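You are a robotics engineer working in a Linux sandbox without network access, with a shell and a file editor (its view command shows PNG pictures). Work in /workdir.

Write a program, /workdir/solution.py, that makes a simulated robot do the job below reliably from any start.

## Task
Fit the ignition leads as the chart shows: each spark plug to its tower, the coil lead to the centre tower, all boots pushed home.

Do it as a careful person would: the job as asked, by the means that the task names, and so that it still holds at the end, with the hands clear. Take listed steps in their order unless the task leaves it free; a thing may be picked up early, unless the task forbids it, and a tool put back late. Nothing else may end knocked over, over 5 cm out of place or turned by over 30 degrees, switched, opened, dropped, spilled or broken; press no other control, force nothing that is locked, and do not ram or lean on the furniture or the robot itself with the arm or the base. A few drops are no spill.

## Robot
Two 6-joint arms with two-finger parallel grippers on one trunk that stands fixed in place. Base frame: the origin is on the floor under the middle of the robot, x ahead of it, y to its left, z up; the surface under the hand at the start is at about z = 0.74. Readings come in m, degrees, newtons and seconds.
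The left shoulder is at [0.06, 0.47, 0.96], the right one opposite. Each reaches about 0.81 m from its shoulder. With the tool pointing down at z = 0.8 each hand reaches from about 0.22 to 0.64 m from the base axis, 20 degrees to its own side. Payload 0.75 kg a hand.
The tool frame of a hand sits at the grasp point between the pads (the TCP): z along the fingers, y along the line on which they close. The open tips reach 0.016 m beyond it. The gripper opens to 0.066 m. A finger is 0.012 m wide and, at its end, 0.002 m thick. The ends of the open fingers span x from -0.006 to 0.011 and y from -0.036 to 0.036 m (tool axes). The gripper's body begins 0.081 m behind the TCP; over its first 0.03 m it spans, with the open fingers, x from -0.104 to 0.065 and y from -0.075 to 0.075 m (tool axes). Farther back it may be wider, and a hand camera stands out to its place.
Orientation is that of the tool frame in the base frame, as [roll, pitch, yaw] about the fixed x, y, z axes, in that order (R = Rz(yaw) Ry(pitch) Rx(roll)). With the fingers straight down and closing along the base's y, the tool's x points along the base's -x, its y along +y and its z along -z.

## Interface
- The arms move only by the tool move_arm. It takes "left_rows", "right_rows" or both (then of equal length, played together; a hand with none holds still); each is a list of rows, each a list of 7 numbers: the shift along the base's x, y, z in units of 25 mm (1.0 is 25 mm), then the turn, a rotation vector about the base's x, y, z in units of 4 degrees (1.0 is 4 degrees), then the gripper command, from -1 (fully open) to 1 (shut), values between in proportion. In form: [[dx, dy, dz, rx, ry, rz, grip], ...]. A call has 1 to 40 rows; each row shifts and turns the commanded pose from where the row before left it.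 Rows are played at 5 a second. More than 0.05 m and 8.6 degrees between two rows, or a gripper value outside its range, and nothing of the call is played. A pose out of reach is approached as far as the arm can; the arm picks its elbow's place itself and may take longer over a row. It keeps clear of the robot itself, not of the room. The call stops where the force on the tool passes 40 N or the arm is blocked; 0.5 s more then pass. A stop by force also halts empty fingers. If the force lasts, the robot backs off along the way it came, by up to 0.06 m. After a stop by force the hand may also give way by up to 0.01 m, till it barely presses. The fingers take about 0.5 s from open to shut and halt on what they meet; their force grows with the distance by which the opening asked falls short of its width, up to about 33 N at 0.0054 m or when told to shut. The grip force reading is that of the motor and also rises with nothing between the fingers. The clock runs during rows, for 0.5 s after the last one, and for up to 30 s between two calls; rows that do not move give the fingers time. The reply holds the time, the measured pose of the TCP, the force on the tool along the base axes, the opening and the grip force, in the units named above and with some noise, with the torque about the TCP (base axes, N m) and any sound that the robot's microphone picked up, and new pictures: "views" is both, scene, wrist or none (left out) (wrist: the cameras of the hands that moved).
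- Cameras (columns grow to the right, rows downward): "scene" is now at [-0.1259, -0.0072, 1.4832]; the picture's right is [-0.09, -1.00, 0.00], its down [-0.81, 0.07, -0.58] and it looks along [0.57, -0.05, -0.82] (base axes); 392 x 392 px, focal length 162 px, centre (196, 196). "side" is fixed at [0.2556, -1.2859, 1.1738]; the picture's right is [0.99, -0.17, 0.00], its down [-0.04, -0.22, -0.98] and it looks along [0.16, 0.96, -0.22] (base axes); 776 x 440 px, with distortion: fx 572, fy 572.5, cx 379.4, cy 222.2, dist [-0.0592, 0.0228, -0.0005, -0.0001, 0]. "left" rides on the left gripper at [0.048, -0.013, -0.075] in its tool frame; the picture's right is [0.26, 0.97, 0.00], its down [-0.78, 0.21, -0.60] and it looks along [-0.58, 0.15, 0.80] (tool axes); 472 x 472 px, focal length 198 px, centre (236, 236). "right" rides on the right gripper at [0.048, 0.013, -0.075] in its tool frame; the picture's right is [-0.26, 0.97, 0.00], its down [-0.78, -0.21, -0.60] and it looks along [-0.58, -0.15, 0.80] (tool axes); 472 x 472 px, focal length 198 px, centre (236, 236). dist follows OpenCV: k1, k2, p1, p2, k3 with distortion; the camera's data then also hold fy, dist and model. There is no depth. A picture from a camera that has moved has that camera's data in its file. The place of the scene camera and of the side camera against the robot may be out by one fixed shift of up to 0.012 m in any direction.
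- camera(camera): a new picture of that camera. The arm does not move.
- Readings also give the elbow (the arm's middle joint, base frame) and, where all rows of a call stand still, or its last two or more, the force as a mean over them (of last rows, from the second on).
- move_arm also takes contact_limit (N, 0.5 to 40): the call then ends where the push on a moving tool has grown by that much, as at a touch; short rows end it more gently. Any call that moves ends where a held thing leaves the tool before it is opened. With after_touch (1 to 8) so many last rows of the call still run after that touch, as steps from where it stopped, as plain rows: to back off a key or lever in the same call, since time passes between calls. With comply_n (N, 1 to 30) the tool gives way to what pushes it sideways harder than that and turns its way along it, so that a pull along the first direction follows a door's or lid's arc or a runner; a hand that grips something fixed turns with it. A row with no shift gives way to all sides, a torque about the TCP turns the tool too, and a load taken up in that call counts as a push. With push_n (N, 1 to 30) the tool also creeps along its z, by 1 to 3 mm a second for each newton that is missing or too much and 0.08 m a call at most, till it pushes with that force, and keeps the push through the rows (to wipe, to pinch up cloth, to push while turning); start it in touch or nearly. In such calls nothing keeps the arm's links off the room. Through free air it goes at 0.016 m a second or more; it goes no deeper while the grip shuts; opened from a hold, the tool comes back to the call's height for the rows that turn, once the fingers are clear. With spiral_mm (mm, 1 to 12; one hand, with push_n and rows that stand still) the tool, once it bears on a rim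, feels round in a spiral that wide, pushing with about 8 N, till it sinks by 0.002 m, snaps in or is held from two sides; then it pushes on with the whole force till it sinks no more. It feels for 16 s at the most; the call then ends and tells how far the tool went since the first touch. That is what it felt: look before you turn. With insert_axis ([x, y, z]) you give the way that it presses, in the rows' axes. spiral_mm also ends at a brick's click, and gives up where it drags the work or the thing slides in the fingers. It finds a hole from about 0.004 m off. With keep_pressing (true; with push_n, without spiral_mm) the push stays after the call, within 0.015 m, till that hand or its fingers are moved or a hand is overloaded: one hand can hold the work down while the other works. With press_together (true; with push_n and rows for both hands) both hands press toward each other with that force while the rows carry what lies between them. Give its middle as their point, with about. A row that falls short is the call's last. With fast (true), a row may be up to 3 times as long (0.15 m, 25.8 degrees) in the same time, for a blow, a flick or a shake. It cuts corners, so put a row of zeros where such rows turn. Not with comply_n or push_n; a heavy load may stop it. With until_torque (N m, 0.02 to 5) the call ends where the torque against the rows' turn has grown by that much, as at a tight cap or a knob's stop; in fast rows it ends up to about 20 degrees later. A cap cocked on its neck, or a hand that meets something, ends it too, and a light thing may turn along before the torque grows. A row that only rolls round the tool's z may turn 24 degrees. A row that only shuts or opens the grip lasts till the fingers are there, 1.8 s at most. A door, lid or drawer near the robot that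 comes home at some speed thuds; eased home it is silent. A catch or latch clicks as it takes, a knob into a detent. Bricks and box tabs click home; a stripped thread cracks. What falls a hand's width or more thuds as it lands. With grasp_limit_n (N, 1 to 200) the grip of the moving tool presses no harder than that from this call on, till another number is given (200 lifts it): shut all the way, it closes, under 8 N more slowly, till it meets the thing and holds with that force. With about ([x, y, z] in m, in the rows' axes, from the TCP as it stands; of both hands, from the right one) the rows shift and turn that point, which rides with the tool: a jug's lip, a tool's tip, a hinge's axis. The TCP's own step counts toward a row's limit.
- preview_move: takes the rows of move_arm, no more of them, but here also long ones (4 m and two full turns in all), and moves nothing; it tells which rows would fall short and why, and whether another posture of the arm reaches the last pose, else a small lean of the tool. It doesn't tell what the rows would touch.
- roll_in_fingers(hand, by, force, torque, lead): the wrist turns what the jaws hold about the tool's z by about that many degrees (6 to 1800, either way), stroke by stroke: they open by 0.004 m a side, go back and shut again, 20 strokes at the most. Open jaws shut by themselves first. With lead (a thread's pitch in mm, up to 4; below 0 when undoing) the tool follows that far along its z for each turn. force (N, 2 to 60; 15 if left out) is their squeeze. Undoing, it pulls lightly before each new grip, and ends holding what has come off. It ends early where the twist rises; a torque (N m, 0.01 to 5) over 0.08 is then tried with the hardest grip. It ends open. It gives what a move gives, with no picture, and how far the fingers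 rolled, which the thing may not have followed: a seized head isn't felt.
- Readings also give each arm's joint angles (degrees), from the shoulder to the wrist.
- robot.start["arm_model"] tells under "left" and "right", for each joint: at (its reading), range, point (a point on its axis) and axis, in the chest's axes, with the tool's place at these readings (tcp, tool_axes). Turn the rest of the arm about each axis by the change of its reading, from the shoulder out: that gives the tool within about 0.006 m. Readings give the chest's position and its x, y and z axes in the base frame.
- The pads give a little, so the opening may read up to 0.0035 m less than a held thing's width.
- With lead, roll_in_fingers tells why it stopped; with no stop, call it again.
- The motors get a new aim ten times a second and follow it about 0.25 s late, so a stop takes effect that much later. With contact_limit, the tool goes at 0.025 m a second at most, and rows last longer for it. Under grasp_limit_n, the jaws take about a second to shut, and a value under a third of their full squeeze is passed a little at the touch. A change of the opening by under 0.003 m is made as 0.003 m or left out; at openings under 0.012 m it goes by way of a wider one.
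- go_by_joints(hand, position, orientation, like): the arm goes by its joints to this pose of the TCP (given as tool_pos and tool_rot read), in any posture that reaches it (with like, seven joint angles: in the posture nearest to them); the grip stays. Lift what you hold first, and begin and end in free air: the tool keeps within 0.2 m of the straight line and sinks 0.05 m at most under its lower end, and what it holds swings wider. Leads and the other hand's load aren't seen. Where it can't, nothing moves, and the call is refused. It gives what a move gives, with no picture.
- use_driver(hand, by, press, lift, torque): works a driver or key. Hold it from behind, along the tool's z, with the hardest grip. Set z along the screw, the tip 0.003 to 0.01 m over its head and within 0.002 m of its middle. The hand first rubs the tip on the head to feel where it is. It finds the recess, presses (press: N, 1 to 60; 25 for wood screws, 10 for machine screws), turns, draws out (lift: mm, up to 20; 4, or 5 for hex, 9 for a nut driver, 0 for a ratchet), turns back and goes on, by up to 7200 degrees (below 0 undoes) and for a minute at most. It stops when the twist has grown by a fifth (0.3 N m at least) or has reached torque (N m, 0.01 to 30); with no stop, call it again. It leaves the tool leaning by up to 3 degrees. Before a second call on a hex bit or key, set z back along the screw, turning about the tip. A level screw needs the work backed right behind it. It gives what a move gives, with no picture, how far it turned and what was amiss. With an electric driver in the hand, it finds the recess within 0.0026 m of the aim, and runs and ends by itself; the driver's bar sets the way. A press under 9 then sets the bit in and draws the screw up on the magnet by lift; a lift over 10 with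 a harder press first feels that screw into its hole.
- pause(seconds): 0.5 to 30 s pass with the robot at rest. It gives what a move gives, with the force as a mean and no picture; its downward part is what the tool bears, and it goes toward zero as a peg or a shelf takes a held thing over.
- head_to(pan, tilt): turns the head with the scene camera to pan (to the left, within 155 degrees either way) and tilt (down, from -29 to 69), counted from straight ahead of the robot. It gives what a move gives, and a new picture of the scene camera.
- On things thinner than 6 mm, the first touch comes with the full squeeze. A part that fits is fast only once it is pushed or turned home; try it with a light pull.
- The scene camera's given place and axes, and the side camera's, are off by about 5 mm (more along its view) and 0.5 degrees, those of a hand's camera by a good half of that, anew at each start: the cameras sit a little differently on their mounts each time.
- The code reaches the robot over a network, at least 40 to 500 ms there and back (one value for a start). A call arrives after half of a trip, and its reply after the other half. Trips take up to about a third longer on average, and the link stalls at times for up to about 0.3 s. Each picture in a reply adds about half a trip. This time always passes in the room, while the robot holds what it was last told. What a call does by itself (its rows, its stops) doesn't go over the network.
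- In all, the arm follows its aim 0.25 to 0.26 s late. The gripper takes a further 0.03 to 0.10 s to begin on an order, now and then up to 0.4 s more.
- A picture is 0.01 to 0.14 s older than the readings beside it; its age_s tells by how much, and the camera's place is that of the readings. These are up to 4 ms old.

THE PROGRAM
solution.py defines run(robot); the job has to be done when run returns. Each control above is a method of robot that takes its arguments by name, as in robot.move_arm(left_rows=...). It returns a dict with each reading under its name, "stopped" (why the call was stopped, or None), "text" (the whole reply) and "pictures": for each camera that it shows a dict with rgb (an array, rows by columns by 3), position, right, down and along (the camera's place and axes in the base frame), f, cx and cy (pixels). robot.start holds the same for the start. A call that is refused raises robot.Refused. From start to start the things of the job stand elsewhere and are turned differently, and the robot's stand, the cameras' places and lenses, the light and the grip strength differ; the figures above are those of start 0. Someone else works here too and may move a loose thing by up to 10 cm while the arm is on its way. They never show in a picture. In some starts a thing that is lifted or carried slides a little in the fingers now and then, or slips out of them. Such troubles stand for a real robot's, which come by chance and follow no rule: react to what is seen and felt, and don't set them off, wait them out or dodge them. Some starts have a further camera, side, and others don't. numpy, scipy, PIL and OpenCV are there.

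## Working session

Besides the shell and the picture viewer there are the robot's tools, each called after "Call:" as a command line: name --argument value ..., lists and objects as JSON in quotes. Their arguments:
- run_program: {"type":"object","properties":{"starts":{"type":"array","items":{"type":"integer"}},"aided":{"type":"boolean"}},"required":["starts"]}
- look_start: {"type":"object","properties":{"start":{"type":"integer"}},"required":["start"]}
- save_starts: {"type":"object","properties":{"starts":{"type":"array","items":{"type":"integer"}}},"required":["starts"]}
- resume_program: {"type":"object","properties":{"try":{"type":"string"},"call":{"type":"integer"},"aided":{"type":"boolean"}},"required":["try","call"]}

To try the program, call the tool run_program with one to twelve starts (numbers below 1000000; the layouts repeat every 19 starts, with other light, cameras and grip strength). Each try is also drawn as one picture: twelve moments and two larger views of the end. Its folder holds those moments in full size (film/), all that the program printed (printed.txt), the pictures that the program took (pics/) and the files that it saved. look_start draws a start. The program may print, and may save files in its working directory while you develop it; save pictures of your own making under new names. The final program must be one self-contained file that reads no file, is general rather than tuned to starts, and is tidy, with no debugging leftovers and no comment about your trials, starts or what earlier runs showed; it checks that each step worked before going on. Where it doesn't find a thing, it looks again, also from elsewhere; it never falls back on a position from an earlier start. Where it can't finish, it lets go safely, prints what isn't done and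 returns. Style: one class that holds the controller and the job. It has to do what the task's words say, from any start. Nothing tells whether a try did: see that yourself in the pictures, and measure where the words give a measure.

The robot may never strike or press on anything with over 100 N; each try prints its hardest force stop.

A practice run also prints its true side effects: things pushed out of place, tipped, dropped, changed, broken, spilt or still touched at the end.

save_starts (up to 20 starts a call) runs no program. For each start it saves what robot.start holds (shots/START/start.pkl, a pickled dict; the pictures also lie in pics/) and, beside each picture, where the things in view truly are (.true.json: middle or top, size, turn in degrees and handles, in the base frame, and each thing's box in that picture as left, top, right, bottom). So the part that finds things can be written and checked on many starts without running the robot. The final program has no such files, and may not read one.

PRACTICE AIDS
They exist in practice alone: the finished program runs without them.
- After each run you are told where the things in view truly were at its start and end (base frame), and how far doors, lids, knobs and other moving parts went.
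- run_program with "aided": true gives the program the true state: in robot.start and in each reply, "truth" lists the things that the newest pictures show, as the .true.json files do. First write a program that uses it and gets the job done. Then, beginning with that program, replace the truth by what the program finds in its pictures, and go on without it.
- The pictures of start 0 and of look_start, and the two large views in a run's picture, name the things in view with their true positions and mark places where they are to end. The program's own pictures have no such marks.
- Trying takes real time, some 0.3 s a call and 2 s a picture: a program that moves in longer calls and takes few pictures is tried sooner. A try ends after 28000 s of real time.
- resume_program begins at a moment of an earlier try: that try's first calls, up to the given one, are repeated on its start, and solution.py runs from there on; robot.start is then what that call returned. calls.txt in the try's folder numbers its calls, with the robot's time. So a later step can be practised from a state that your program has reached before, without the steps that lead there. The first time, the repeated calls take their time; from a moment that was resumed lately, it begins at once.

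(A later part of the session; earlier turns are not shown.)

```bash
cd /workdir && cat src/e_cables.py src/f_chart.py src/g_plan.py
```

```text
def trace(views, rig, end, length, taken):
    """The likeliest courses of the cable that leaves an end, and their scores; other cables run through taken."""
    images, taken = evidence(views, rig, "cable"), cKDTree(np.vstack([np.zeros((1, 3)), *taken]))
    bends = np.vstack([np.zeros(3), 0.2 * even_directions(14), 0.5 * even_directions(14)])
    courses, ways, scores = rear(end)[None, None], -end.axis[None], np.zeros(1)
    for _ in range(50):
        onward = unit(ways[:, None] + bends)
        points = courses[:, -1, None] + length / 50 * onward
        gains = (np.log(0.1 + agreement(views, images, points, doubt=0.3, guess=0.3))
                 - 2.5 * ((onward - ways[:, None]) ** 2).sum(-1) - 2 * (clearance([rig.bench], points) < 0.001)
                 - 0.4 * ramp(taken.query(points, distance_upper_bound=0.008)[0], 0.008, 0.005))
        points, totals = points.reshape(-1, 3), (scores[:, None] + gains).ravel()
        order = np.argsort(-totals)
        cells = np.round(points[order] / 0.004).astype(int) @ [1, 1000, 1000000]
        kept = order[np.sort(np.unique(cells, return_index=True)[1])[:400]]
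        courses = np.concatenate([courses[kept // len(bends)], points[kept, None]], 1)
        ways, scores = onward.reshape(-1, 3)[kept], totals[kept]
    return courses, scores


def join_ends(views, rig, blacks, reds):
    """The leads, each with its cable's course from black to red, and those of its two ends that are seen."""
    leads = [Record(ends={"black": black}, course=np.zeros((0, 3))) for black in blacks]
    for _ in range(2):
        costs, courses = np.full((len(leads), len(reds) + len(leads)), 1000.0), {}
        for k, (lead, black) in enumerate(zip(leads, blacks)):
            length = COIL_LEAD_LENGTH if black.kind == "coil" else LEAD_LENGTH
            tried, scores = trace(views, rig, black, length, [other.course for other in leads if other is not lead])
            costs[k, len(reds) + k], courses[k, len(reds) + k] = 15 - scores[0], tried[0]
            for j, red in enumerate(reds):
                misses = (tried[:, -1] - rear(red)) @ frame_along(red.axis) / [0.008, 0.005, 0.005]
                fits = (misses ** 2).sum(1) - scores
                costs[k, j], courses[k, j] = fits.min(), tried[fits.argmin()]
        partners = linear_sum_assignment(costs)[1]
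        for k, (lead, j) in enumerate(zip(leads, partners)):
            lead.course, lead.doubt = courses[k, j], costs[k, j]
    for j, red in enumerate(reds):
        if j in partners:
            leads[list(partners).index(j)].ends["red"] = red
        else:
            tried, scores = trace(views, rig, red, COIL_LEAD_LENGTH, [lead.course for lead in leads])
            leads.append(Record(ends={"red": red}, course=tried[0, ::-1], doubt=15 - scores[0]))
    return leads


def spine(lead):
    """Points along a lead's cable and boots."""
    return np.vstack([lead.course] + [core(end) for end in lead.ends.values()])


def lies_over(upper, lower):
    gaps = spine(upper)[:, None] - spine(lower)
    rises = gaps[norm(gaps[..., :2], axis=-1) < 0.008, 2]
    return len(rises) > 0 and rises.mean() > 0.002


def top_down(leads):
    """The leads in the order in which they can be lifted off; of those that are free, the farthest comes first."""
    order, left = [], list(range(len(leads)))
    over = np.array([[lies_over(upper, lower) for lower in leads] for upper in leads])
    while left:
        order.append(min(left, key=lambda k: over[left, k].sum() - leads[k].course[:, 0].mean()))
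        left.remove(order[-1])
    return [leads[k] for k in order]


def facing_chart(view):
    """The view as seen upright and square to the chart, which leans back behind the rig, with its paper white."""
    right, up = np.meshgrid(np.arange(-500, 500), np.arange(300, -300, -1))
    pixels = project(view, view.place + np.dstack([np.full(up.shape, 400), -right, up]) @ turn(Y, CHART_LEAN).T)
    colour = sample(view.colour * view.free[..., None], pixels)
    return colour / (cv2.dilate(cv2.blur(colour, (9, 9)), np.ones((121, 121))) + 0.01)


def holed_patches(colour, tint, count):
    """For each tinted patch with so many large holes: its brightness, and the holes as masks from left to right."""
    for level in (0.1, 0.17, 0.25, 0.35):
        mask = (tint > level).astype(np.uint8)
        for contour in cv2.findContours(mask, cv2.RETR_EXTERNAL, cv2.CHAIN_APPROX_SIMPLE)[0]:
            x, y, width, height = cv2.boundingRect(contour)
            if min(width, height) > 20:
                hull = cv2.fillConvexPoly(np.zeros((height, width), np.uint8), cv2.convexHull(contour) - [x, y], 1)
                gaps = cv2.erode(hull, disc(5), borderValue=0) & ~mask[y:y + height, x:x + width]
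                _, labels, stats, middles = cv2.connectedComponentsWithStats(gaps)
                holes = [labels == k for k in np.argsort(middles[:, 0]) if k and stats[k, 4] > 0.02 * hull.sum()]
                if len(holes) == count:
                    yield colour[y:y + height, x:x + width, 1], holes


def glyph(ink, field):
    """The largest figure that stands out within a field, as a vector that can be compared with others."""
    if not field.any() or not np.ptp(ink[field]):
        return np.zeros(256)
    labels = ndimage.label(field & (ink > (ink[field].min() + ink[field].max()) / 2))[0]
    figure = labels == np.bincount(labels[labels > 0]).argmax()
    rows, columns = np.nonzero(figure)
    size, centre = np.ptp(rows) + 3, (columns.mean(), (rows.min() + rows.max()) / 2)
    cut = cv2.getRectSubPix(figure.astype(np.float32), (size, size), centre)
    cut = cv2.GaussianBlur(cv2.resize(cut, (16, 16), interpolation=cv2.INTER_AREA), (0, 0), 0.6).ravel()
    return unit(cut - cut.mean())


def read_chart(views):
    """For the plugs from left to right, the way (left, up) from the cap's middle to the tower of the same number.

    The numbers in the chart's blue head are matched with those in its red cap. Gives None where there is doubt.
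    """
    on_plugs, on_towers, ways = [], [], np.array([(1, -1), (-1, -1), (1, 1), (-1, 1)])
    for colour in map(facing_chart, views):
        warmth = redness(colour[..., ::2])
        for bright, holes in holed_patches(colour, -warmth, 4):
            on_plugs.append([glyph(bright, hole) for hole in holes])
        for bright, holes in holed_patches(colour, warmth, 5):
            middles = np.array([ndimage.center_of_mass(hole)[::-1] for hole in holes])
            on_towers.append([glyph(-bright, ndimage.binary_erosion(holes[k], iterations=3))
                              for k in (-middles @ ways.T).argmax(0)])
    best, least = None, 0.88
    for plugs, towers in product(on_plugs, on_towers):
        alike = np.inner(plugs, towers)
        if len(set(alike.argmax(1))) == 4 and alike.max(1).min() > least:
            best, least = ways[alike.argmax(1)], alike.max(1).min()
    return best


# ---------------------------------------------------------------------------------------------- planning

def heading_of(direction):
    return np.degrees(np.arctan2(direction[1], direction[0]))


def backed(pose, distance):
    return pose[0] - distance * pose[1][:, 2], pose[1]


def raised(pose, height):
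    """The pose, brought up to a height unless it is above it."""
    return np.r_[pose[0][:2], max(pose[0][2], height)], pose[1]


def in_tool(part, pose):
    """A part in the frame of a tool whose pads have shut on it, and so have set it straight between them."""
    tip, axis = (part.tip - pose[0]) @ pose[1], part.axis @ pose[1]
    return part_at(part.kind, tip * [1, 0, 1], axis * [1, 0, 1])


def in_room(held, pose):
    return part_at(held.kind, pose[0] + pose[1] @ held.tip, pose[1] @ held.axis)


def tool_for(held, tip, axis, roll=0.0):
    """The pose of the tool that gives a held part a place and an axis, rolled about this axis from upright."""
    across = Y * -np.sign(held.axis[0])
    R = turn(axis, roll) @ frame_along(axis) @ np.array([held.axis, across, np.cross(held.axis, across)])
    return tip - R @ held.tip, R


def obstacle(points, thickness, weight):
    """Rows of x, y, z, the radius of what is there, and how much it matters to touch it."""
    return np.column_stack([points, np.full(len(points), thickness), np.full(len(points), weight)])


def gripper_gap(points, opening):
    """How far points in the tool's frame are from the gripper."""
    x, y, z = points[:, 0], np.abs(points[:, 1]) - opening / 2, points[:, 2]
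    least_x, most_x, least_y, most_y = (np.interp(-z, -FINGER[:, 0], side) for side in FINGER.T[1:])
    beyond = np.maximum([least_x - x, least_y - y, FINGER[-1, 0] - z], [x - most_x, y - most_y, z - FINGER[0, 0]])
    fingers = norm(np.maximum(beyond, 0), axis=0) + np.minimum(beyond.max(0), 0)
    return np.minimum(fingers, clearance(map(box, GRIPPER), points))


def crowding(poses, opening, obstacles):
    """The cost of the gripper's worst brush with an obstacle in any of the poses."""
    worst = 0.0
    for place, R in poses:
        local = (obstacles[:, :3] - place) @ R
        near = (np.abs(local - [-0.025, 0, -0.1]) < [0.11, 0.095, 0.135]).all(1)
        gaps = gripper_gap(local[near], opening) - obstacles[near, 3]
        worst = max(worst, (obstacles[near, 4] * np.clip(1 - gaps / 0.006, 0, 3) ** 2).max(initial=0))
    return worst


def posture(arm, pose):
    """The joint angles with the elbow up that give a pose, or None where the arm cannot take it at ease."""
    toward = heading_of(pose[0] - arm.points[0])
    twist = (toward - heading_of(np.cross(pose[1][:, 1], Z)) + 180) % 360 - 180
    q = inverse(arm, pose, np.radians([-arm.side * toward, 40, 60, 0, 80, -arm.side * twist]))
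    return q if q is not None and norm(forward(arm, q)[3][4] - arm.points[1]) < WRIST_REACH else None


def cheapest(arm, options, obstacles):
    """Of options with a cost, poses and an opening, the one that costs least with its crowding; None if all are bad."""
    best, least, obstacles = None, MOST_COST, np.vstack(obstacles)
    for option in sorted(options, key=lambda option: option.cost):
        first = option.cost + crowding(option.poses[:1], option.opening, obstacles) if option.cost < least else least
        if first < least:
            cost = max(first, option.cost + crowding(option.poses[1:], option.opening, obstacles))
            if cost < least and all(posture(arm, pose) is not None for pose in option.poses[::len(option.poses) - 1]):
                best, least = option, cost
    if best:
        best.cost = least
    return best


def way_out(rig, pose, front=1.0):
    """Poses from a grasp back along the fingers, then toward the robot as far as front, and up."""
    place, R = backed(pose, HOVER)
    clear = np.r_[min(place[0], front), place[1:]], R
    return [pose, backed(pose, HOVER / 2), (place, R), between((place, R), clear, 0.5)] + [
        raised(clear, height) for height in np.linspace(place[2], rig.travel, 6)]


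def grasp_pose(rig, part, grasp):
    """The tool's pose for a grasp of a part, as deep as the bench allows, and how far the tips reach past its axis."""
    R, point = frame_along(part.axis) @ grasp.lean, part.tip - GRASP_DEPTH[part.kind] * part.axis
    tips = np.array([(x - 0.003, side * (grasp.opening / 2 + 0.002), 0) for x in FINGER[0, 1:3] for side in (1, -1)])
    room = clearance([rig.bench], point + tips @ R.T).min() + (0.001 if part.kind == "cable" else -0.001)
    bite = min(0.008, room / max(-R[2, 2], 0.3))
    return (point - R @ [0.003, 0, FINGER[0, 0] - bite], R), bite


def grasps_of(rig, part, slant_costs, skews, fronts):
    """The ways to take a part: with the fingers at a slant to its axis, skewed across it and rolled about it."""
    for slant, skew, roll in product(slant_costs, skews, (0, -8, 8, -16, 16)):
        askew = np.radians(abs((skew + 90) % 180 - 90))
        grasp = Record(part=part, lean=leaning(skew, 90 - slant, roll),
                       opening=(2 * radius(part) + 0.012 * np.sin(askew)) / np.cos(askew) + 0.013)
        pose, bite = grasp_pose(rig, part, grasp)
        cost = slant_costs[slant] + 2.5 * askew + 0.7 * (abs(skew) > 90) + abs(roll) / 30 + 1.5 * ramp(bite, 0.007, 0.002)
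        for front in fronts if bite > 0.002 else ():
            yield Record(**vars(grasp), cost=cost + 0.2 * (front < 1), poses=way_out(rig, pose, front))


def held_at(kind, slant):
    """A boot in the tool's frame, as it is held with the fingers at a slant to its axis."""
    axis = turn(Y, -slant) @ Z
    return part_at(kind, [0.003, 0, FINGER[0, 0] - 0.007] + GRASP_DEPTH[kind] * axis, axis)


def pushing_pose(held, socket, depth, roll):
    """The tool's pose when the held boot's mouth is a depth past the tip of a plug or tower."""
    return tool_for(held, socket.tip - depth * socket.axis, -socket.axis, roll)


def pushes_of(rig, held, socket):
    """The ways to push a held boot home: with the gripper rolled to either side about it."""
    for roll in range(-45, 76, 5):
        home, wait = (pushing_pose(held, socket, depth, roll) for depth in (HOME_DEPTH[held.kind], -0.025))
        yield Record(roll=roll, cost=abs(roll) / 100, opening=2 * radius(held) + 0.002,
                     poses=[home, backed(home, HOVER / 2), backed(home, HOVER), wait, raised(wait, wait[0][2] + 0.05)])


def lead_obstacles(lead):
    """A lead as obstacles. One that is fitted stands clear of the bench, and gives way."""
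    fitted = all(end.fixed for end in lead.ends.values())
    cable = np.vstack([lead.course, (lead.course[1:] + lead.course[:-1]) / 2])
    return np.vstack([obstacle(cable, CABLE_RADIUS, 0.4 if fitted else 2)]
                     + [obstacle(core(end), radius(end), 3) for end in lead.ends.values()])


def handy(rig, boot):
    """Whether a boot lies to its hand's side of the rig, where fitted leads will not stand over it."""
    side, (ahead, _, height) = SIDE[HAND_FOR[boot.kind]], (middle(boot) - rig.head) @ rig.frame
    return bool(rig.edge + 0.005 < ahead < -0.06 and height < 0.04 and side * (middle(boot)[1] - rig.centre) > 0.235
                and side * boot.axis[1] > 0.8)


def free_spot(rig, boot, above, below):
    """A handy place for a boot's middle, clear of the other leads and on the same side of those that lie above."""
    side, now = SIDE[HAND_FOR[boot.kind]], middle(boot)
    line = box_points((rig.edge + 0.024, side * 0.27 + rig.centre - rig.head[1] - 0.015, radius(boot)),
                      (-0.068, side * 0.27 + rig.centre - rig.head[1] + 0.016, radius(boot) + 0.001), 0.005)
    spots = rig.head + line.reshape(-1, 3) @ rig.frame.T
    costs = 5 * np.abs(spots[:, 0] - now[0]) + 3 * spots[:, 0] + 15 * np.abs(side * (spots[:, 1] - rig.centre) - 0.27)
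    for lead, crossing_cost in [(lead, 3) for lead in above] + [(lead, 0.3) for lead in below]:
        others, points = lead_obstacles(lead), spine(lead)
        offsets = np.abs(spots[:, None] - others[:, :3]) - [0, 0.025, 0]
        gaps = norm(np.maximum(offsets, 0), axis=-1) - others[:, 3] - radius(boot)
        costs += (others[:, 4] * ramp(gaps, 0.018, 0) ** 2).max(1)
        across, along = points[np.argsort(points[:, 1]), :2].T
        costs += crossing_cost * ((spots[:, 0] > np.interp(spots[:, 1], along, across))
                                  != (now[0] > np.interp(now[1], along, across)))
    return spots[costs.argmin()]
```

```bash
cd /workdir && cat src/m_motion.py
```

```text
class Setback(Exception):
    """A step did not work as it should."""


class LeadFitter:
    """The controller of both arms, and the job."""

    def __init__(self, robot):
        self.robot = robot
        self.reading = robot.start
        self.arms = {hand: self.make_arm(hand) for hand in HANDS}
        self.table = 0.74

    # ------------------------------------------------------------------------------------------- moving

    def make_arm(self, hand):
        model, chest = self.reading["arm_model"][hand], np.array(self.reading["chest position"])
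        arm = Record(
            axes=unit(np.array(model["axis"])[JOINTS]), points=np.array(model["point"])[JOINTS] + chest,
            rest=np.radians(model["at"])[JOINTS], limits=np.radians(np.array(model["range"])[JOINTS] + [3, -3]),
            tool=(np.array(model["tcp"]) + chest, Rotation.from_matrix(np.transpose(model["tool_axes"])).as_matrix()),
            side=SIDE[hand], errors=np.zeros(12), grip=-1.0, way=np.zeros(6), bias=np.zeros(6), held=None, white=np.float32(128))
        arm.q = self.read_joints(hand, arm)
        arm.goal, arm.command = arm.q.copy(), forward(arm, arm.q)[:2]
        return arm

    def read_joints(self, hand, arm):
        """The joint readings, sharpened by the finer reading of the tool's place."""
        q = np.radians(self.reading[hand + "_joint angles"])[JOINTS]
        place, _, jacobian, _ = forward(arm, q)
        linear = jacobian[:3]
        gain = linear.T @ np.linalg.inv(linear @ linear.T + 0.02 * np.eye(3))
        return q + gain @ (self.reading[hand + "_tool_pos"] - place)

    def note(self, reply):
        self.reading = reply
        for hand, arm in self.arms.items():
            arm.q = self.read_joints(hand, arm)
        return reply

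    def pose(self, hand):
        """The tool's true place and orientation."""
        arm = self.arms[hand]
        return forward(arm, arm.q + arm.errors[:6])[:2]

    def opening(self, hand):
        return self.reading[hand + "_opening"]

    def solve(self, hand, pose, near=None):
        """The joint readings at which the tool truly has a pose, or None."""
        arm = self.arms[hand]
        q = inverse(arm, pose, (arm.q if near is None else near) + arm.errors[:6])
        return None if q is None else q - arm.errors[:6]

    def joint_path(self, hand, poses, step):
        """Joint readings along straight lines through poses, row by row."""
        last, q, path = self.pose(hand), self.arms[hand].q, []
        for pose in poses:
            span = max(norm(pose[0] - last[0]) / step, norm(spin_between(last[1], pose[1])) / np.radians(6))
            count = max(1, int(np.ceil(span)))
            for k in range(1, count + 1):
                q = self.solve(hand, between(last, pose, k / count), q)
                if q is None:
                    raise Setback(f"the {hand} hand cannot reach {np.round(pose[0], 2)}")
                path.append(q)
            last = pose
        return path

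    def play(self, commands, rest=0, **options):
        """Sends joint commands (a list for each hand that moves) as rows, followed by rows that stand still."""
        count = max(map(len, commands.values()))
        rows = {hand: [] for hand in commands}
        for k in range(count):
            ends = {hand: forward(self.arms[hand], qs[min(k, len(qs) - 1)])[:2] for hand, qs in commands.items()}
            steps = {hand: np.r_[(end[0] - self.arms[hand].command[0]) / 0.025,
                                 np.degrees(spin_between(self.arms[hand].command[1], end[1])) / 4]
                     for hand, end in ends.items()}
            parts = int(max(max(norm(step[:3]), norm(step[3:])) for step in steps.values()) / 1.98) + 1
            for hand, step in steps.items():
                rows[hand] += [[*map(float, step / parts), self.arms[hand].grip]] * parts
                self.arms[hand].command = ends[hand]
        for hand in rows:
            rows[hand] += [[0.0] * 6 + [self.arms[hand].grip]] * rest
        total = len(next(iter(rows.values())))
        for first in range(0, total, 40):
            self.note(self.robot.move_arm(**{hand + "_rows": part[first:first + 40] for hand, part in rows.items()},
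                                          **options))
            if self.reading["stopped"]:
                for hand in rows:
                    arm = self.arms[hand]
                    arm.command, arm.goal = forward(arm, arm.q)[:2], arm.q.copy()
                    arm.way, arm.bias = np.zeros(6), np.zeros(6)
                raise Setback(f"a move was stopped: {self.reading['stopped']}")

    def follow(self, paths, rest=0, learn=True):
        """Runs along joint paths, with each command leading its joint by the friction that holds it back."""
        commands = {}
        for hand, path in paths.items():
            arm, last, commands[hand] = self.arms[hand], self.arms[hand].q, []
            for q in path:
                moved = np.abs(q - last) > np.radians(0.04)
                arm.way = np.where(moved, np.sign(q - last), arm.way)
                last = np.where(moved, q, last)
                commands[hand].append(q + arm.bias + arm.way * JOINT_PLAY)
            arm.goal = path[-1]
        self.play(commands, rest)
        for hand in paths if learn else ():
            arm = self.arms[hand]
            arm.bias += np.clip(arm.goal - arm.q, -0.02, 0.02)

    def move(self, step=0.03, rest=0, learn=True, **routes):
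        """Takes each named hand through its list of true poses."""
        self.follow({hand: self.joint_path(hand, poses, step) for hand, poses in routes.items()}, rest, learn)

    def travel(self, **routes):
        """Takes each named hand up, across over everything, and through its list of true poses."""
        for hand, poses in routes.items():
            arm = self.arms[hand]
            start, end = (raised(pose, self.table + TRAVEL_HEIGHT) for pose in (self.pose(hand), poses[0]))
            postures = [q for pose in (start, end) for q in [posture(arm, pose)] if q is not None] or [arm.q]
            halfway = (start[0] + end[0]) / 2, forward(arm, np.mean(postures, 0))[1]
            routes[hand] = [start, halfway, end, *poses]
        self.move(step=0.04, **routes)

    def set_fingers(self, **openings):
        """Opens each named hand to a width; zero shuts it with the whole force."""
        for hand, width in openings.items():
            self.arms[hand].grip = float(np.clip(1 - 2 * width / FULL_OPENING, -1, 1))
        self.stand_still(openings, rows=2)

    def stand_still(self, hands, rows=1, **options):
        still = {hand + "_rows": [[0.0] * 6 + [self.arms[hand].grip]] * rows for hand in hands}
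        self.note(self.robot.move_arm(**still, **options))

    # ------------------------------------------------------------------------------------------ looking

    def look(self, *hands):
        """Pictures from the cameras of the named hands at rest, with their true poses."""
        self.stand_still(hands, views="wrist")
        views = []
        for hand in hands:
            picture = self.reading["pictures"][hand]
            axes = Rotation.from_matrix(np.column_stack([picture["right"], picture["down"], picture["along"]]))
            views.append(Record(hand=hand, q=self.arms[hand].q, opening=self.opening(hand), rgb=picture["rgb"],
                                f=picture["f"], centre=np.array([picture["cx"], picture["cy"]]) - 0.5, features=None,
                                postures={name: arm.q for name, arm in self.arms.items()},
                                read_place=np.array(picture["position"]), read_axes=axes.as_matrix()))
            self.place_view(views[-1])
        return views

    def place_view(self, view):
        arm = self.arms[view.hand]
        view.place, view.axes = camera_pose(arm, view, arm.errors)
        view.tool = forward(arm, view.q + arm.errors[:6])[:2]
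        solids = {hand: arm_solids(own, view.postures[hand] + own.errors[:6]) for hand, own in self.arms.items()}
        view.free = clear_of_fingers(view) * clear_of(view, solids[OTHER[view.hand]] + solids[view.hand][:1])
        view.evidence = {}
        view.colour = view.rgb.astype(np.float32) / arm.white

    def calibrate(self, views):
        """Finds the errors of the joint readings and camera mounts that make the views agree, and the table's height."""
        for view in views:
            view.features = view.features or find_features(view)
        spread = np.tile(np.r_[[0.05] * 6, [0.003] * 3, [0.005] * 3], 2)
        errors = np.concatenate([self.arms[hand].errors for hand in HANDS])
        for tolerance, scales in ((12, (12, 4, 1.5)), (0.8, (0.4,)))[int(errors.any()):]:
            pairs = [(i, j, *match_features(views[i], views[j], tolerance))
                     for i, j in combinations(range(len(views)), 2)]
            pairs = [pair for pair in pairs if len(pair[2]) >= 8]
            if len(pairs) < len(views):
                raise Setback("the pictures have too little in common to calibrate the arms")
            first, second = (np.concatenate([np.full(len(pair[2]), pair[k]) for pair in pairs]) for k in (0, 1))
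            lines_a, lines_b = (np.concatenate([pair[k] for pair in pairs]) for k in (2, 3))

            def matched_rays(trial):
                poses = [camera_pose(self.arms[v.hand], v, trial.reshape(2, 12)[HANDS.index(v.hand)]) for v in views]
                places, axes = map(np.array, zip(*poses))
                return (places[first], np.einsum("nij,nj->ni", axes[first], lines_a),
                        places[second], np.einsum("nij,nj->ni", axes[second], lines_b))

            def misses(trial, scale):
                start_a, along_a, start_b, along_b = matched_rays(trial)
                pixels = epipolar_errors(start_b - start_a, along_a, along_b) * views[0].f
                return np.r_[np.sign(pixels) * np.sqrt(np.log1p((pixels / scale) ** 2)), trial / spread]

            for scale in scales:
                errors = least_squares(misses, errors, x_scale=spread, args=(scale,), max_nfev=12, ftol=1e-5).x
            for hand, own in zip(HANDS, errors.reshape(2, 12)):
                self.arms[hand].errors = own
            for view in views:
                self.place_view(view)
        start_a, along_a, start_b, along_b = matched_rays(errors)
        points, apart, reach = meeting_points(start_a, along_a, start_b, along_b)
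        sure = (apart < 0.0006) & (reach > 0.05) & (reach < 0.45) & ((along_a * along_b).sum(1) < 0.97)
        heights = points[sure & (np.abs(points[:, 2] - self.table) < 0.03), 2]
        for width in (0.01, 0.003, 0.0015, 0.001, 0.001, 0.001):
            self.table = np.average(heights, weights=np.exp(-0.5 * ((heights - self.table) / width) ** 2) + 1e-12)
        return points[sure]

    def balance_colours(self, views):
        """Takes the bench top as each camera's neutral grey."""
        bench = box_points((0.29, -0.45, self.table), (0.46, 0.45, self.table + 0.005), 0.01)
        for hand, arm in self.arms.items():
            shades = [sample(view.rgb, pixels)[sample(view.free, pixels) > 0.99]
                      for view in views if view.hand == hand for pixels in [project(view, bench)]]
            arm.white = np.median(np.concatenate(shades), 0).astype(np.float32)
        for view in views:
            self.place_view(view)

    def look_from(self, stations):
        """Pictures from both hands at stations: x, y, height over the bench, heading, tilt and roll for each hand."""
        views = []
        for station in stations:
            self.move(step=0.04, **{hand: [(np.array([x, y, self.table + height]), leaning(*lean))]
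                                    for hand, (x, y, height, *lean) in zip(HANDS, station)})
            views += self.look(*HANDS)
        return views
```

```bash
cd /workdir && cat src/n_job.py; cat dev/dbg.py; cat dev/dv.py; cat dev/x4.py
```

```text
    def survey(self):
        """Calibrates the arms, finds the plugs and towers, and reads from the chart which belong together."""
        views = self.look_from(TOUR)
        self.calibrate(views)
        self.balance_colours(views)
        views += self.look_from(CLOSE_UP)
        bench_points = self.calibrate(views)
        cap, ways = find_cap(views), read_chart(views)
        row = cap and find_plug_row(views, cap)
        if not row or ways is None:
            raise Setback("the cap, the plugs or the chart are not seen")
        plugs = fit_parts(views, [part_at("plug", tip, row.axis) for tip in row.tips], (0.004, 0.003, 0.002, 0.001))
        self.rig = model_rig(plugs, cap, self.table, bench_points)
        ring = (cap.ring - cap.centre) @ frame_along(-cap.axis)[:, 1:]
        jobs = {(0, 0): Record(name="the coil lead", sockets={"red": part_at("tower", cap.centre, cap.axis)})}
        for number, (plug, way) in enumerate(zip(plugs, ways), 1):
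            tower = part_at("tower", cap.ring[(ring @ way).argmax()], cap.axis)
            jobs[tuple(way)] = Record(name=f"the lead of plug {number}", sockets={"red": tower, "black": plug})
        self.jobs = [jobs[way] for way in TOWER_ORDER]
        for job in self.jobs:
            job.boots = {}

    def take_stock(self):
        """Looks over the bench for the loose boots, and traces the cables between all boots."""
        self.travel(**{hand: [(np.array([0.28, 0.33 * side, self.rig.travel]), leaning(-15 * side, 0))]
                       for hand, side in SIDE.items()})
        self.set_fingers(left=FULL_OPENING, right=FULL_OPENING)
        self.views, ends = self.look_from(OVERVIEW), {}
        low, high = self.rig.head + [-0.3, -0.62, -0.12], self.rig.head + [0.16, 0.5, 0.22]
        for kind in HAND_FOR:
            seated = [job.boots[kind] for job in self.jobs if kind in job.boots]
            loose = [boot for boot in find_boots(self.views, self.rig, kind, low, high)
                     if clearance(map(boot_solid, seated), core(boot)).min() > 0.003]
            ends[kind] = (seated + loose)[:sum(kind in job.sockets for job in self.jobs)]
        self.leads = join_ends(self.views, self.rig, ends["black"] + [self.rig.coil], ends["red"])

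    # ----------------------------------------------------------------------------------------- planning

    def obstacles(self, lead, socket=None):
        """Everything that a hand should keep clear of while it works on a lead, or pushes it onto a socket."""
        points = self.rig.skin
        if socket:
            points = points[clearance([rod(socket.tip + 0.01 * socket.axis, socket.tip - 0.035 * socket.axis, 0.01)],
                                      points) > 0]
        return [obstacle(points, 0, 10)] + [lead_obstacles(other) for other in self.leads if other is not lead]

    def front(self):
        """How near the robot a lead must be to rise past those that are fitted."""
        arcs = [lead.course[:, 0].min() for lead in self.leads if all(end.fixed for end in lead.ends.values())]
        return max(min(arcs + [self.rig.head[0] - 0.07]) - 0.05, 0.22)

    def plan_push(self, lead, held, socket):
        return cheapest(self.arms[HAND_FOR[held.kind]], pushes_of(self.rig, held, socket), self.obstacles(lead, socket))

    def plan_fitting_grasp(self, lead, kind, socket):
        """The best grasp of a lead's boot from which it can be pushed onto a socket; None if there is none."""
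        pushes = {slant: self.plan_push(lead, held_at(kind, slant), socket) for slant in range(50, 76, 5)}
        slant_costs = {slant: push.cost + abs(slant - 57) / 50 for slant, push in pushes.items() if push}
        grasps = grasps_of(self.rig, lead.ends[kind], slant_costs, (0, -12, 12), (1.0, self.front()))
        return cheapest(self.arms[HAND_FOR[kind]], grasps, self.obstacles(lead))

    def plan_dragging_grasp(self, lead, kind):
        """The best grasp of a lead's boot, or of the cable near it, for moving it; None if there is none."""
        course, boot = lead.course[::1 if kind == "black" else -1], lead.ends[kind]
        parts = [(0, boot)] + [(1.5 + k / 6, part_at("cable", course[k], course[k - 1] - course[k + 1]))
                               for k in range(3, 25, 3)]
        grasps = (grasp for cost, part in parts for grasp in grasps_of(
            self.rig, part, {slant: cost + abs(slant - 75) / 60 for slant in (35, 55, 75, 95, 120)},
            (0, -20, 20, -40, 40, 180, 145, -145), (1.0,)))
        return cheapest(self.arms[HAND_FOR[kind]], grasps, self.obstacles(lead))

    # ----------------------------------------------------------------------------------------- handling

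    def pick(self, grasps):
        """Takes hold with each named hand, after a last look whether the boot is still where it was seen."""
        self.travel(**{hand: grasp.poses[:1:-1] for hand, grasp in grasps.items()})
        parts = {hand: grasp.part for hand, grasp in grasps.items()}
        for view in self.look(*grasps):
            part = parts[view.hand]
            if part.kind != "cable":
                near = fit_parts([view], [part], (0.005, 0.003, 0.002), spread=(0.002, 4))[0]
                if near.found < 0.5 or near.seen < 20:
                    raise Setback(f"a {part.kind} boot is no longer where it was seen")
                parts[view.hand] = near
        self.set_fingers(**{hand: grasp.opening for hand, grasp in grasps.items()})
        poses = {hand: grasp_pose(self.rig, parts[hand], grasp)[0] for hand, grasp in grasps.items()}
        for distance in (0.03, 0.015, 0):
            self.move(step=0.01, learn=distance > 0, **{hand: [backed(pose, distance)] for hand, pose in poses.items()})
        self.set_fingers(**dict.fromkeys(grasps, 0))
        for hand, part in parts.items():
            self.arms[hand].held = in_tool(part, self.pose(hand))
        self.check_holds()

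    def check_holds(self):
        for hand, arm in self.arms.items():
            if arm.held and not radius(arm.held) * 0.9 - 0.001 < self.opening(hand) < 2 * radius(arm.held) + 0.003:
                raise Setback(f"the {hand} hand has no good hold of its {arm.held.kind} part")

    def carry(self, step=0.03, learn=True, **routes):
        """Moves hands that hold something, and checks that they still do."""
        self.move(step=step, learn=learn, **routes)
        self.check_holds()

    def held_part(self, hand):
        return in_room(self.arms[hand].held, self.pose(hand))

    def release(self, *hands):
        """Lets go, and backs off along the fingers."""
        held = {hand: self.arms[hand].held for hand in hands}
        self.set_fingers(**{hand: 2 * radius(part) + 0.007 for hand, part in held.items()})
        for hand in hands:
            self.arms[hand].held = None
        self.move(step=0.015, **{hand: [backed(self.pose(hand), HOVER)] for hand in hands})

    def drag(self, lead, kind, grasp, spot):
        """Moves one end of a lead over the bench, till its boot lies at a spot."""
        hand = HAND_FOR[kind]
        outward, behind = Y * SIDE[hand], norm(grasp.part.tip - lead.ends[kind].tip)
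        self.pick({hand: grasp})
        held, height = self.arms[hand].held, self.table + 0.045 + behind / 3
        start = raised(backed(self.pose(hand), 0.02), height)
        end = tool_for(held, spot + (SHAPES[kind][1, 0] / 2 - behind) * outward + 0.003 * Z, outward)
        across = np.array([end[0][0], start[0][1], start[0][2]]), between(start, end, 0.5)[1]
        self.carry(step=0.02, **{hand: [start, across, raised(end, height)]})
        self.carry(step=0.015, learn=False, **{hand: [raised(end, self.table + 0.019)]})
        self.release(hand)

    def stretched(self, centre, across, span):
        """The poses of both hands when they hold a lead straight, with a span between its boots."""
        return {hand: tool_for(arm.held, centre + arm.side * (span / 2 + SHAPES[arm.held.kind][-1, 0]) * across,
                               arm.side * across) for hand, arm in self.arms.items()}

    def span(self):
        return rear(self.held_part("left")) - rear(self.held_part("right"))

    def lift_lead(self):
        """Lifts a lead by both boots, makes sure that they are of one lead, and raises it past those fitted."""
        self.carry(step=0.02, **{hand: [raised(self.pose(hand), self.table + 0.06)] for hand in HANDS})
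        across = unit(self.span() * [1, 1, 0])
        centre = np.r_[(rear(self.held_part("right")) + self.span() / 2)[:2], self.table + 0.06]
        for span in LEAD_LENGTH + np.arange(-0.02, 0.045, 0.006):
            self.carry(step=0.02, learn=span < LEAD_LENGTH - 0.012,
                       **{hand: [pose] for hand, pose in self.stretched(centre, across, span).items()})
            if span > LEAD_LENGTH and span - norm(self.span()) > 0.01:
                break
        else:
            raise Setback("the two boots are not of one lead")
        slack, front = LEAD_LENGTH - 0.015, self.front()
        stages = [self.stretched(centre, across, slack), self.stretched(np.r_[front, centre[1:]], Y, slack),
                  self.stretched(np.array([front, self.rig.centre, self.rig.travel - 0.05]), Y, slack)]
        self.carry(**{hand: [stage[hand] for stage in stages] for hand in HANDS})

    def push_home(self, job, kind, roll):
        """Pushes the held boot onto its socket till it snaps."""
        hand, socket = HAND_FOR[kind], job.sockets[kind]
        held, home = self.arms[hand].held, HOME_DEPTH[kind]
        for depth in (-0.016, -0.009, -0.004):
            self.carry(step=0.008, **{hand: [pushing_pose(held, socket, depth, roll)]})
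        snapped = False
        for depth in np.arange(0, home + 0.024, 0.004):
            self.carry(learn=False, **{hand: [pushing_pose(held, socket, depth, roll)]})
            if snapped:
                break
            snapped = "snap" in self.reading["text"]
        reached = (socket.tip - self.held_part(hand).tip) @ socket.axis
        self.carry(learn=False, **{hand: [pushing_pose(held, socket, reached + 0.002, roll)]})
        if not snapped:
            raise Setback(f"the {kind} boot of {job.name} did not snap home")
        job.boots[kind] = part_at(kind, socket.tip - home * socket.axis, -socket.axis, fixed=True)
        self.release(hand)

    def fit(self, job, lead, grasps):
        """Takes a lead by its loose boots, brings them before their sockets, and pushes them home."""
        self.pick({HAND_FOR[kind]: grasp for kind, grasp in grasps.items()})
        rolls, routes = {}, {}
        for kind in grasps:
            hand = HAND_FOR[kind]
            push = self.plan_push(lead, self.arms[hand].held, job.sockets[kind])
            if not push:
                raise Setback(f"the {kind} boot is held so that it cannot be pushed home")
            rolls[kind], routes[hand] = push.roll, push.poses[:-3:-1]
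        if len(grasps) == 2:
            self.lift_lead()
        else:
            start, end = raised(self.pose(hand), self.table + 0.06), routes[hand][0]
            sideways = tool_for(self.arms[hand].held, np.array([0.37, start[0][1] / 2 + end[0][1] / 2, end[0][2]]), Y)
            self.carry(**{hand: [start, sideways]})
        self.carry(**{hand: route[:1] for hand, route in routes.items()})
        self.carry(step=0.015, **{hand: route[1:] for hand, route in routes.items()})
        for kind, roll in rolls.items():
            self.push_home(job, kind, roll)

    # ------------------------------------------------------------------------------------------ the job

    def lay_handy(self, lead, kind, order):
        """Moves one end of a lead to a handy place; tells whether there was a grasp for that."""
        grasp, rank = self.plan_dragging_grasp(lead, kind), [id(other) for other in order].index(id(lead))
        if grasp:
            above, below = order[:rank], [other for other in self.leads if all(other is not o for o in order[:rank + 1])]
            self.drag(lead, kind, grasp, free_spot(self.rig, lead.ends[kind], above, below))
        return grasp is not None

    def advance(self, job):
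        """Does the next thing toward a job: lays a loose lead handy, or fits one."""
        loose = top_down([lead for lead in self.leads if not any(end.fixed for end in lead.ends.values())])
        for lead in loose:
            for kind, boot in sorted(lead.ends.items(), key=lambda end: SIDE[HAND_FOR[end[0]]] * end[1].tip[1]):
                if not handy(self.rig, boot) and self.lay_handy(lead, kind, loose):
                    return
        begun = [self.rig.coil] if "black" not in job.sockets else job.boots.values()
        own = [lead for lead in self.leads if any(end is boot for end in lead.ends.values() for boot in begun)]
        for lead in own or loose:
            if len(lead.ends) == 2:
                grasps = {kind: self.plan_fitting_grasp(lead, kind, socket)
                          for kind, socket in job.sockets.items() if kind not in job.boots}
                if all(grasps.values()):
                    return self.fit(job, lead, grasps)
                if any(self.lay_handy(lead, kind, own or loose) for kind, grasp in grasps.items() if not grasp):
                    return
        raise Setback(f"nothing that is seen can be taken for {job.name}")

    def put_down(self):
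        """Lays down whatever the hands hold."""
        for hand, arm in self.arms.items():
            if arm.held:
                self.release(hand)

    def run(self):
        self.survey()
        for _ in range(14):
            try:
                self.take_stock()
                undone = [job for job in self.jobs if len(job.boots) < len(job.sockets)]
                if not undone:
                    return
                self.advance(undone[0])
            except Setback as setback:
                print(setback)
                self.put_down()


import pickle, time, traceback, builtins
np.set_printoptions(precision=4, suppress=True, linewidth=170)
_out = None
def log(*a):
    global _out
    if _out is None: _out = open('log.txt', 'w')
    builtins.print(*a, file=_out, flush=True)
def mm(v): return '[' + ' '.join(f'{x*1000:.1f}' for x in np.ravel(v)) + ']'
def cm(v): return '[' + ' '.join(f'{x*1000:.0f}' for x in np.ravel(v)) + ']'
def print(*a): log('PRINT', *a); builtins.print(*[str(x)[:90] for x in a])
def bdesc(b): return f"{b.kind[0]}{cm(middle(b) if b.kind != 'cable' else b.tip)}h{heading_of(b.axis):.0f}e{np.degrees(np.arcsin(b.axis[2])):.0f}" + ('F' if b.fixed else f"s{getattr(b, 'sureness', 0):.2f}")
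class Dbg(LeadFitter):
    def __init__(s, robot):
        s.shots = []; s.data = dict(stocks=[], moves=[], films=[]); s.tag = ''; s.verbose = False
        super().__init__(robot)
    def L(s, *a): log(f"{s.reading['t']:6.1f}", *a)
    def note(s, r):
        super().note(r)
        t = r.get('text', '')
        extra = [l for l in t.split('\n') if not any(l.startswith(k) for k in ('t:', 'left_', 'right_', 'left joints', 'right joints', 'chest', 'head pan', 'truth', 'picture', 'Picture'))]
        if any(extra) or r.get('stopped'): s.L('   [reply]', r.get('stopped'), [e[:160] for e in extra if e])
        return r
    def look(s, *hands):
        V = super().look(*hands)
        for v in V: v.n = len(s.shots); v.t = s.reading.get('t'); v.truth = s.reading.get('truth'); v.tag = s.tag; v.held = s.arms[v.hand].held; s.shots.append(v)
        return V
    def follow(s, paths, *a, **k):
        super().follow(paths, *a, **k)
        for h in paths:
            arm = s.arms[h]; g = forward(arm, arm.goal + arm.errors[:6])[:2]; p, R = s.pose(h)
            s.data['moves'].append((s.reading['t'], h, s.tag, arm.q.copy(), arm.command, s.reading[h + '_force'], s.reading[h + '_moment'], s.opening(h), arm.bias.copy()))
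            if s.verbose: s.L('     ', s.tag, h[0], 'at', cm(p), 'err', mm(p - g[0]), np.degrees(spin_between(g[1], R)).round(1), 'F', np.round(s.reading[h + '_force']), 'op', s.opening(h))
    def film(s, tag):
        s.data['films'].append((s.reading['t'], tag, s.robot.camera(camera='scene')['pictures']['scene']['rgb']))
    def staged(name, verbose=False):
        def f(s, *a, **k):
            old = s.tag, s.verbose; s.tag, s.verbose = name, verbose
            try: return getattr(LeadFitter, name)(s, *a, **k)
            finally: s.tag, s.verbose = old
        return f
    for _n in ('survey', 'travel'): locals()[_n] = staged(_n)
    for _n in ('lift_lead', 'release', 'put_down'): locals()[_n] = staged(_n, True)
    def take_stock(s, *a, **k):
        t = time.process_time(); Dbg.staged('take_stock')(s, *a, **k)
        s.L('STOCK', len(s.data['stocks']), f'cpu {time.process_time()-t:.0f}s views', s.views[0].n, '-', s.views[-1].n)
        for l in s.leads: log('        ', f'{l.doubt:3.0f}', *map(bdesc, l.ends.values()))
        s.data['stocks'].append(([v.n for v in s.views], [dict(course=l.course, doubt=l.doubt, ends={k: vars(e) for k, e in l.ends.items()}) for l in s.leads]))
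    def pick(s, grasps):
        for h, g in grasps.items():
            R = g.poses[0][1]; s.L('PICK', h, bdesc(g.part), f'cost {g.cost:.1f} slant {angle(R[:,2], g.part.axis):.0f} head {heading_of(np.cross(R[:,1],Z)):.0f} roll {np.degrees(np.arcsin(R[2,1])):.0f} front {g.poses[-1][0][0]:.3f}')
        try: Dbg.staged('pick', True)(s, grasps)
        finally:
            for h in grasps:
                H = s.arms[h].held
                if H: s.L('   held', h, mm(H.tip - GRASP_DEPTH[H.kind] * H.axis), f'slant {angle(H.axis, Z):.0f}', s.opening(h))
            s.tag = 'picked'; s.look(*grasps)
    def drag(s, lead, kind, grasp, spot):
        s.L('DRAG', bdesc(lead.ends[kind]), '->', cm(spot)); Dbg.staged('drag', True)(s, lead, kind, grasp, spot)
    def fit(s, job, *a):
        s.L('FIT', job.name); Dbg.staged('fit', True)(s, job, *a)
    def push_home(s, job, kind, roll):
        s.L('PUSH', kind, roll); s.tag = 'wait'; s.look(HAND_FOR[kind]); s.film('push')
        try: Dbg.staged('push_home', True)(s, job, kind, roll)
        finally: s.tag = 'pushed'; s.look(HAND_FOR[kind])
    def dump(s):
        keep = ('hand postures q opening rgb f centre read_place read_axes place axes tool n t truth tag held').split()
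        pickle.dump(dict(views=[{k: getattr(v, k) for k in keep} for v in s.shots], arms={h: vars(a) for h, a in s.arms.items()}, table=s.table, data=s.data,
                         rig=getattr(s, 'rig', None), jobs=getattr(s, 'jobs', None), start={k: v for k, v in s.robot.start.items() if k != 'pictures'}), open('dump.pkl', 'wb'))
def run(robot):
    s = Dbg(robot)
    try: experiment(s)
    except Exception: log(traceback.format_exc()); builtins.print(traceback.format_exc()[-400:])
    finally: s.dump()
import sys, glob, pickle, time
sys.path.insert(0,'/workdir/dev')
from prog import *
import prog
from tb import sheet
np.set_printoptions(precision=4, suppress=True, linewidth=170)
def load(run=None):
    d=sorted(glob.glob(f'/workdir/runs/*{run or ""}*/dump.pkl'))[-1] if not (run and run.startswith('/')) else run
    D=pickle.load(open(d,'rb'))
    s=LeadFitter.__new__(LeadFitter); s.arms={h:Record(**a) for h,a in D['arms'].items()}; s.table=D['table']; s.data=D['data']; s.dir=d[:-9]
    V=[Record(**v,features=None) for v in D['views']]
    for v in V:
        if not hasattr(v,'postures'): v.postures={w.hand:w.q for w in V if w.t==v.t}; v.postures.setdefault(OTHER[v.hand],s.arms[OTHER[v.hand]].q)
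    for h,a in s.arms.items(): a.white=getattr(a,'white',np.float32(128)); a.side=SIDE[h]
    for v in V: s.place_view(v)
    if np.ndim(a.white)==0: s.balance_colours(V[:16])
    return s,V
def plane(v,o,ex,ey,w,h,res):
    G=np.array(o)+np.arange(w)[None,:,None]*res*np.array(ex)+np.arange(h)[:,None,None]*res*np.array(ey)
    return sample(v.rgb,project(v,G))
def grid(im,step):
    im=im.copy()
    for k in range(0,im.shape[1],step): im[::4,k]=(0,255,0) if k%(5*step) else (255,255,0)
    for k in range(0,im.shape[0],step): im[k,::4]=(0,255,0) if k%(5*step) else (255,255,0)
    return im
def bright(im,g=.6): return (255*(im/255.)**g).astype(np.uint8)
import json
def true_boots(T):
    """(kind, centre, axis toward the mouth) from a truth list"""
    out=[]
    for t in T:
        if 'boot' in t['name']: out.append(t)
    return out
def shot_truth(st):
    seen={}
    for f in glob.glob(f'/workdir/shots/{st%19}/pics/*.true.json'):
        for t in json.load(open(f))['things']: seen[(t['name'],tuple(t['centre']))]=t
    return list(seen.values())
def draw_part(im,v,p,col=(0,255,0),sc=1,org=(0,0)):
    pts,_=outline(v,p)
    for u in (project(v,p.tip+pts)+.5-org)*sc-.5:
        if np.abs(u).max()<5000: cv2.circle(im,tuple(np.int32(u*16)),12,col,-1,cv2.LINE_AA,4)
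def zoom(v,parts,half=40,sc=4,g=.7,at=None):
    c=project(v,parts[0].tip-.02*parts[0].axis) if at is None else np.array(at); o=np.int32(np.clip(c,half,472-half))-half
    im=cv2.resize(bright(v.rgb[o[1]:o[1]+2*half,o[0]:o[0]+2*half],g),None,fx=sc,fy=sc,interpolation=cv2.INTER_CUBIC)
    for p,col in zip(parts,[(0,255,0),(0,255,255),(255,0,255),(255,255,0)]*9): draw_part(im,v,p,col,sc,o)
    return im

def rigged(run):
    s,V=load(run); f=f'{s.dir}/rig.pkl'
    import os
    if not os.path.exists(f):
        pts=s.calibrate(V[:24]); c=find_cap(V[:24]); r=find_plug_row(V[:24],c)
        P=fit_parts(V[:24],[part_at('plug',p,r.axis) for p in r.tips],(.004,.003,.002,.001))
        pickle.dump((pts,c,P,s.table,{h:a.errors for h,a in s.arms.items()}),open(f,'wb'))
    s.pts,s.cap,s.plugs,s.table,E=pickle.load(open(f,'rb'))
    for h in E: s.arms[h].errors=E[h]
    for v in V: s.place_view(v)
    s.rig=model_rig(s.plugs,s.cap,s.table,s.pts)
    return s,V
def mosaic(s,V,res=.0016,w=640,h=260,o=(.62,.5)):
    G=np.array([*o,s.table+.004])+np.arange(w)[None,:,None]*res*-Y+np.arange(h)[:,None,None]*res*-X
    acc=np.zeros((h,w,3));wt=np.zeros((h,w))+1e-6
    for v in V:
        p=project(v,G); f=sample(v.free,p)/norm(G-v.place,axis=-1)**6
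        acc+=sample(v.rgb,p)*f[...,None]; wt+=f
    return bright((acc/wt[...,None]).astype(np.uint8),.8), (lambda P:(np.array(o)-np.asarray(P)[...,:2])[...,::-1]/res)
COLS=[(0,255,0),(0,255,255),(255,0,255),(255,255,0),(0,80,255),(255,255,255),(0,0,0)]*3
def draw_leads(im,px,L):
    for l,c in zip(L,COLS):
        cv2.polylines(im,[np.int32(px(l.course)*16)],False,c,1,cv2.LINE_AA,4)
        for e in (l.black,l.red):
            if e is not None: cv2.line(im,*[tuple(np.int32(px(q)*16)) for q in (e.tip,rear(e))],c,3,cv2.LINE_AA,4)
def full(run):
    import __main__
    d=sorted(glob.glob(f'/workdir/runs/*{run}/dump.pkl'))[-1]; D=pickle.load(open(d,'rb'))
    s=LeadFitter.__new__(LeadFitter); s.arms={h:Record(**a) for h,a in D['arms'].items()}; s.table=D['table']; s.data=D['data']; s.dir=d[:-9]; s.rig=D['rig']; s.jobs=D['jobs']
    class Lazy(list):
        def __getitem__(L,k):
            if isinstance(k,slice): return [L[i] for i in range(*k.indices(len(L)))]
            v=list.__getitem__(L,k)
            if not hasattr(v,'free'): s.place_view(v)
            return v
    V=Lazy(Record(**v,features=None) for v in D['views'])
    s.stocks=[(ns,[Record(course=l['course'],doubt=l['doubt'],ends={k:Record(**e) for k,e in l['ends'].items()}) for l in L]) for ns,L in s.data['stocks']]
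    return s,V
def draw_leads(im,px,L):
    for l,c in zip(L,COLS):
        cv2.polylines(im,[np.int32(px(l.course)*16)],False,c,1,cv2.LINE_AA,4)
        for e in l.ends.values(): cv2.line(im,*[tuple(np.int32(px(q)*16)) for q in (e.tip,rear(e))],c,2,cv2.LINE_AA,4)
def stock_sheet(run,which=None,name='mos',cols=3):
    s,V=full(run); ims=[];lab=[]
    for k,(ns,L) in enumerate(s.stocks):
        if which is None or k in which:
            im,px=mosaic(s,[V[n] for n in ns],.0022,430,170,(.57,.47)); draw_leads(im,px,L); ims.append(im); lab.append(k)
    if name: sheet(ims,cols,name,labels=lab)
    return ims,lab
def experiment(s):
    s.run()
```

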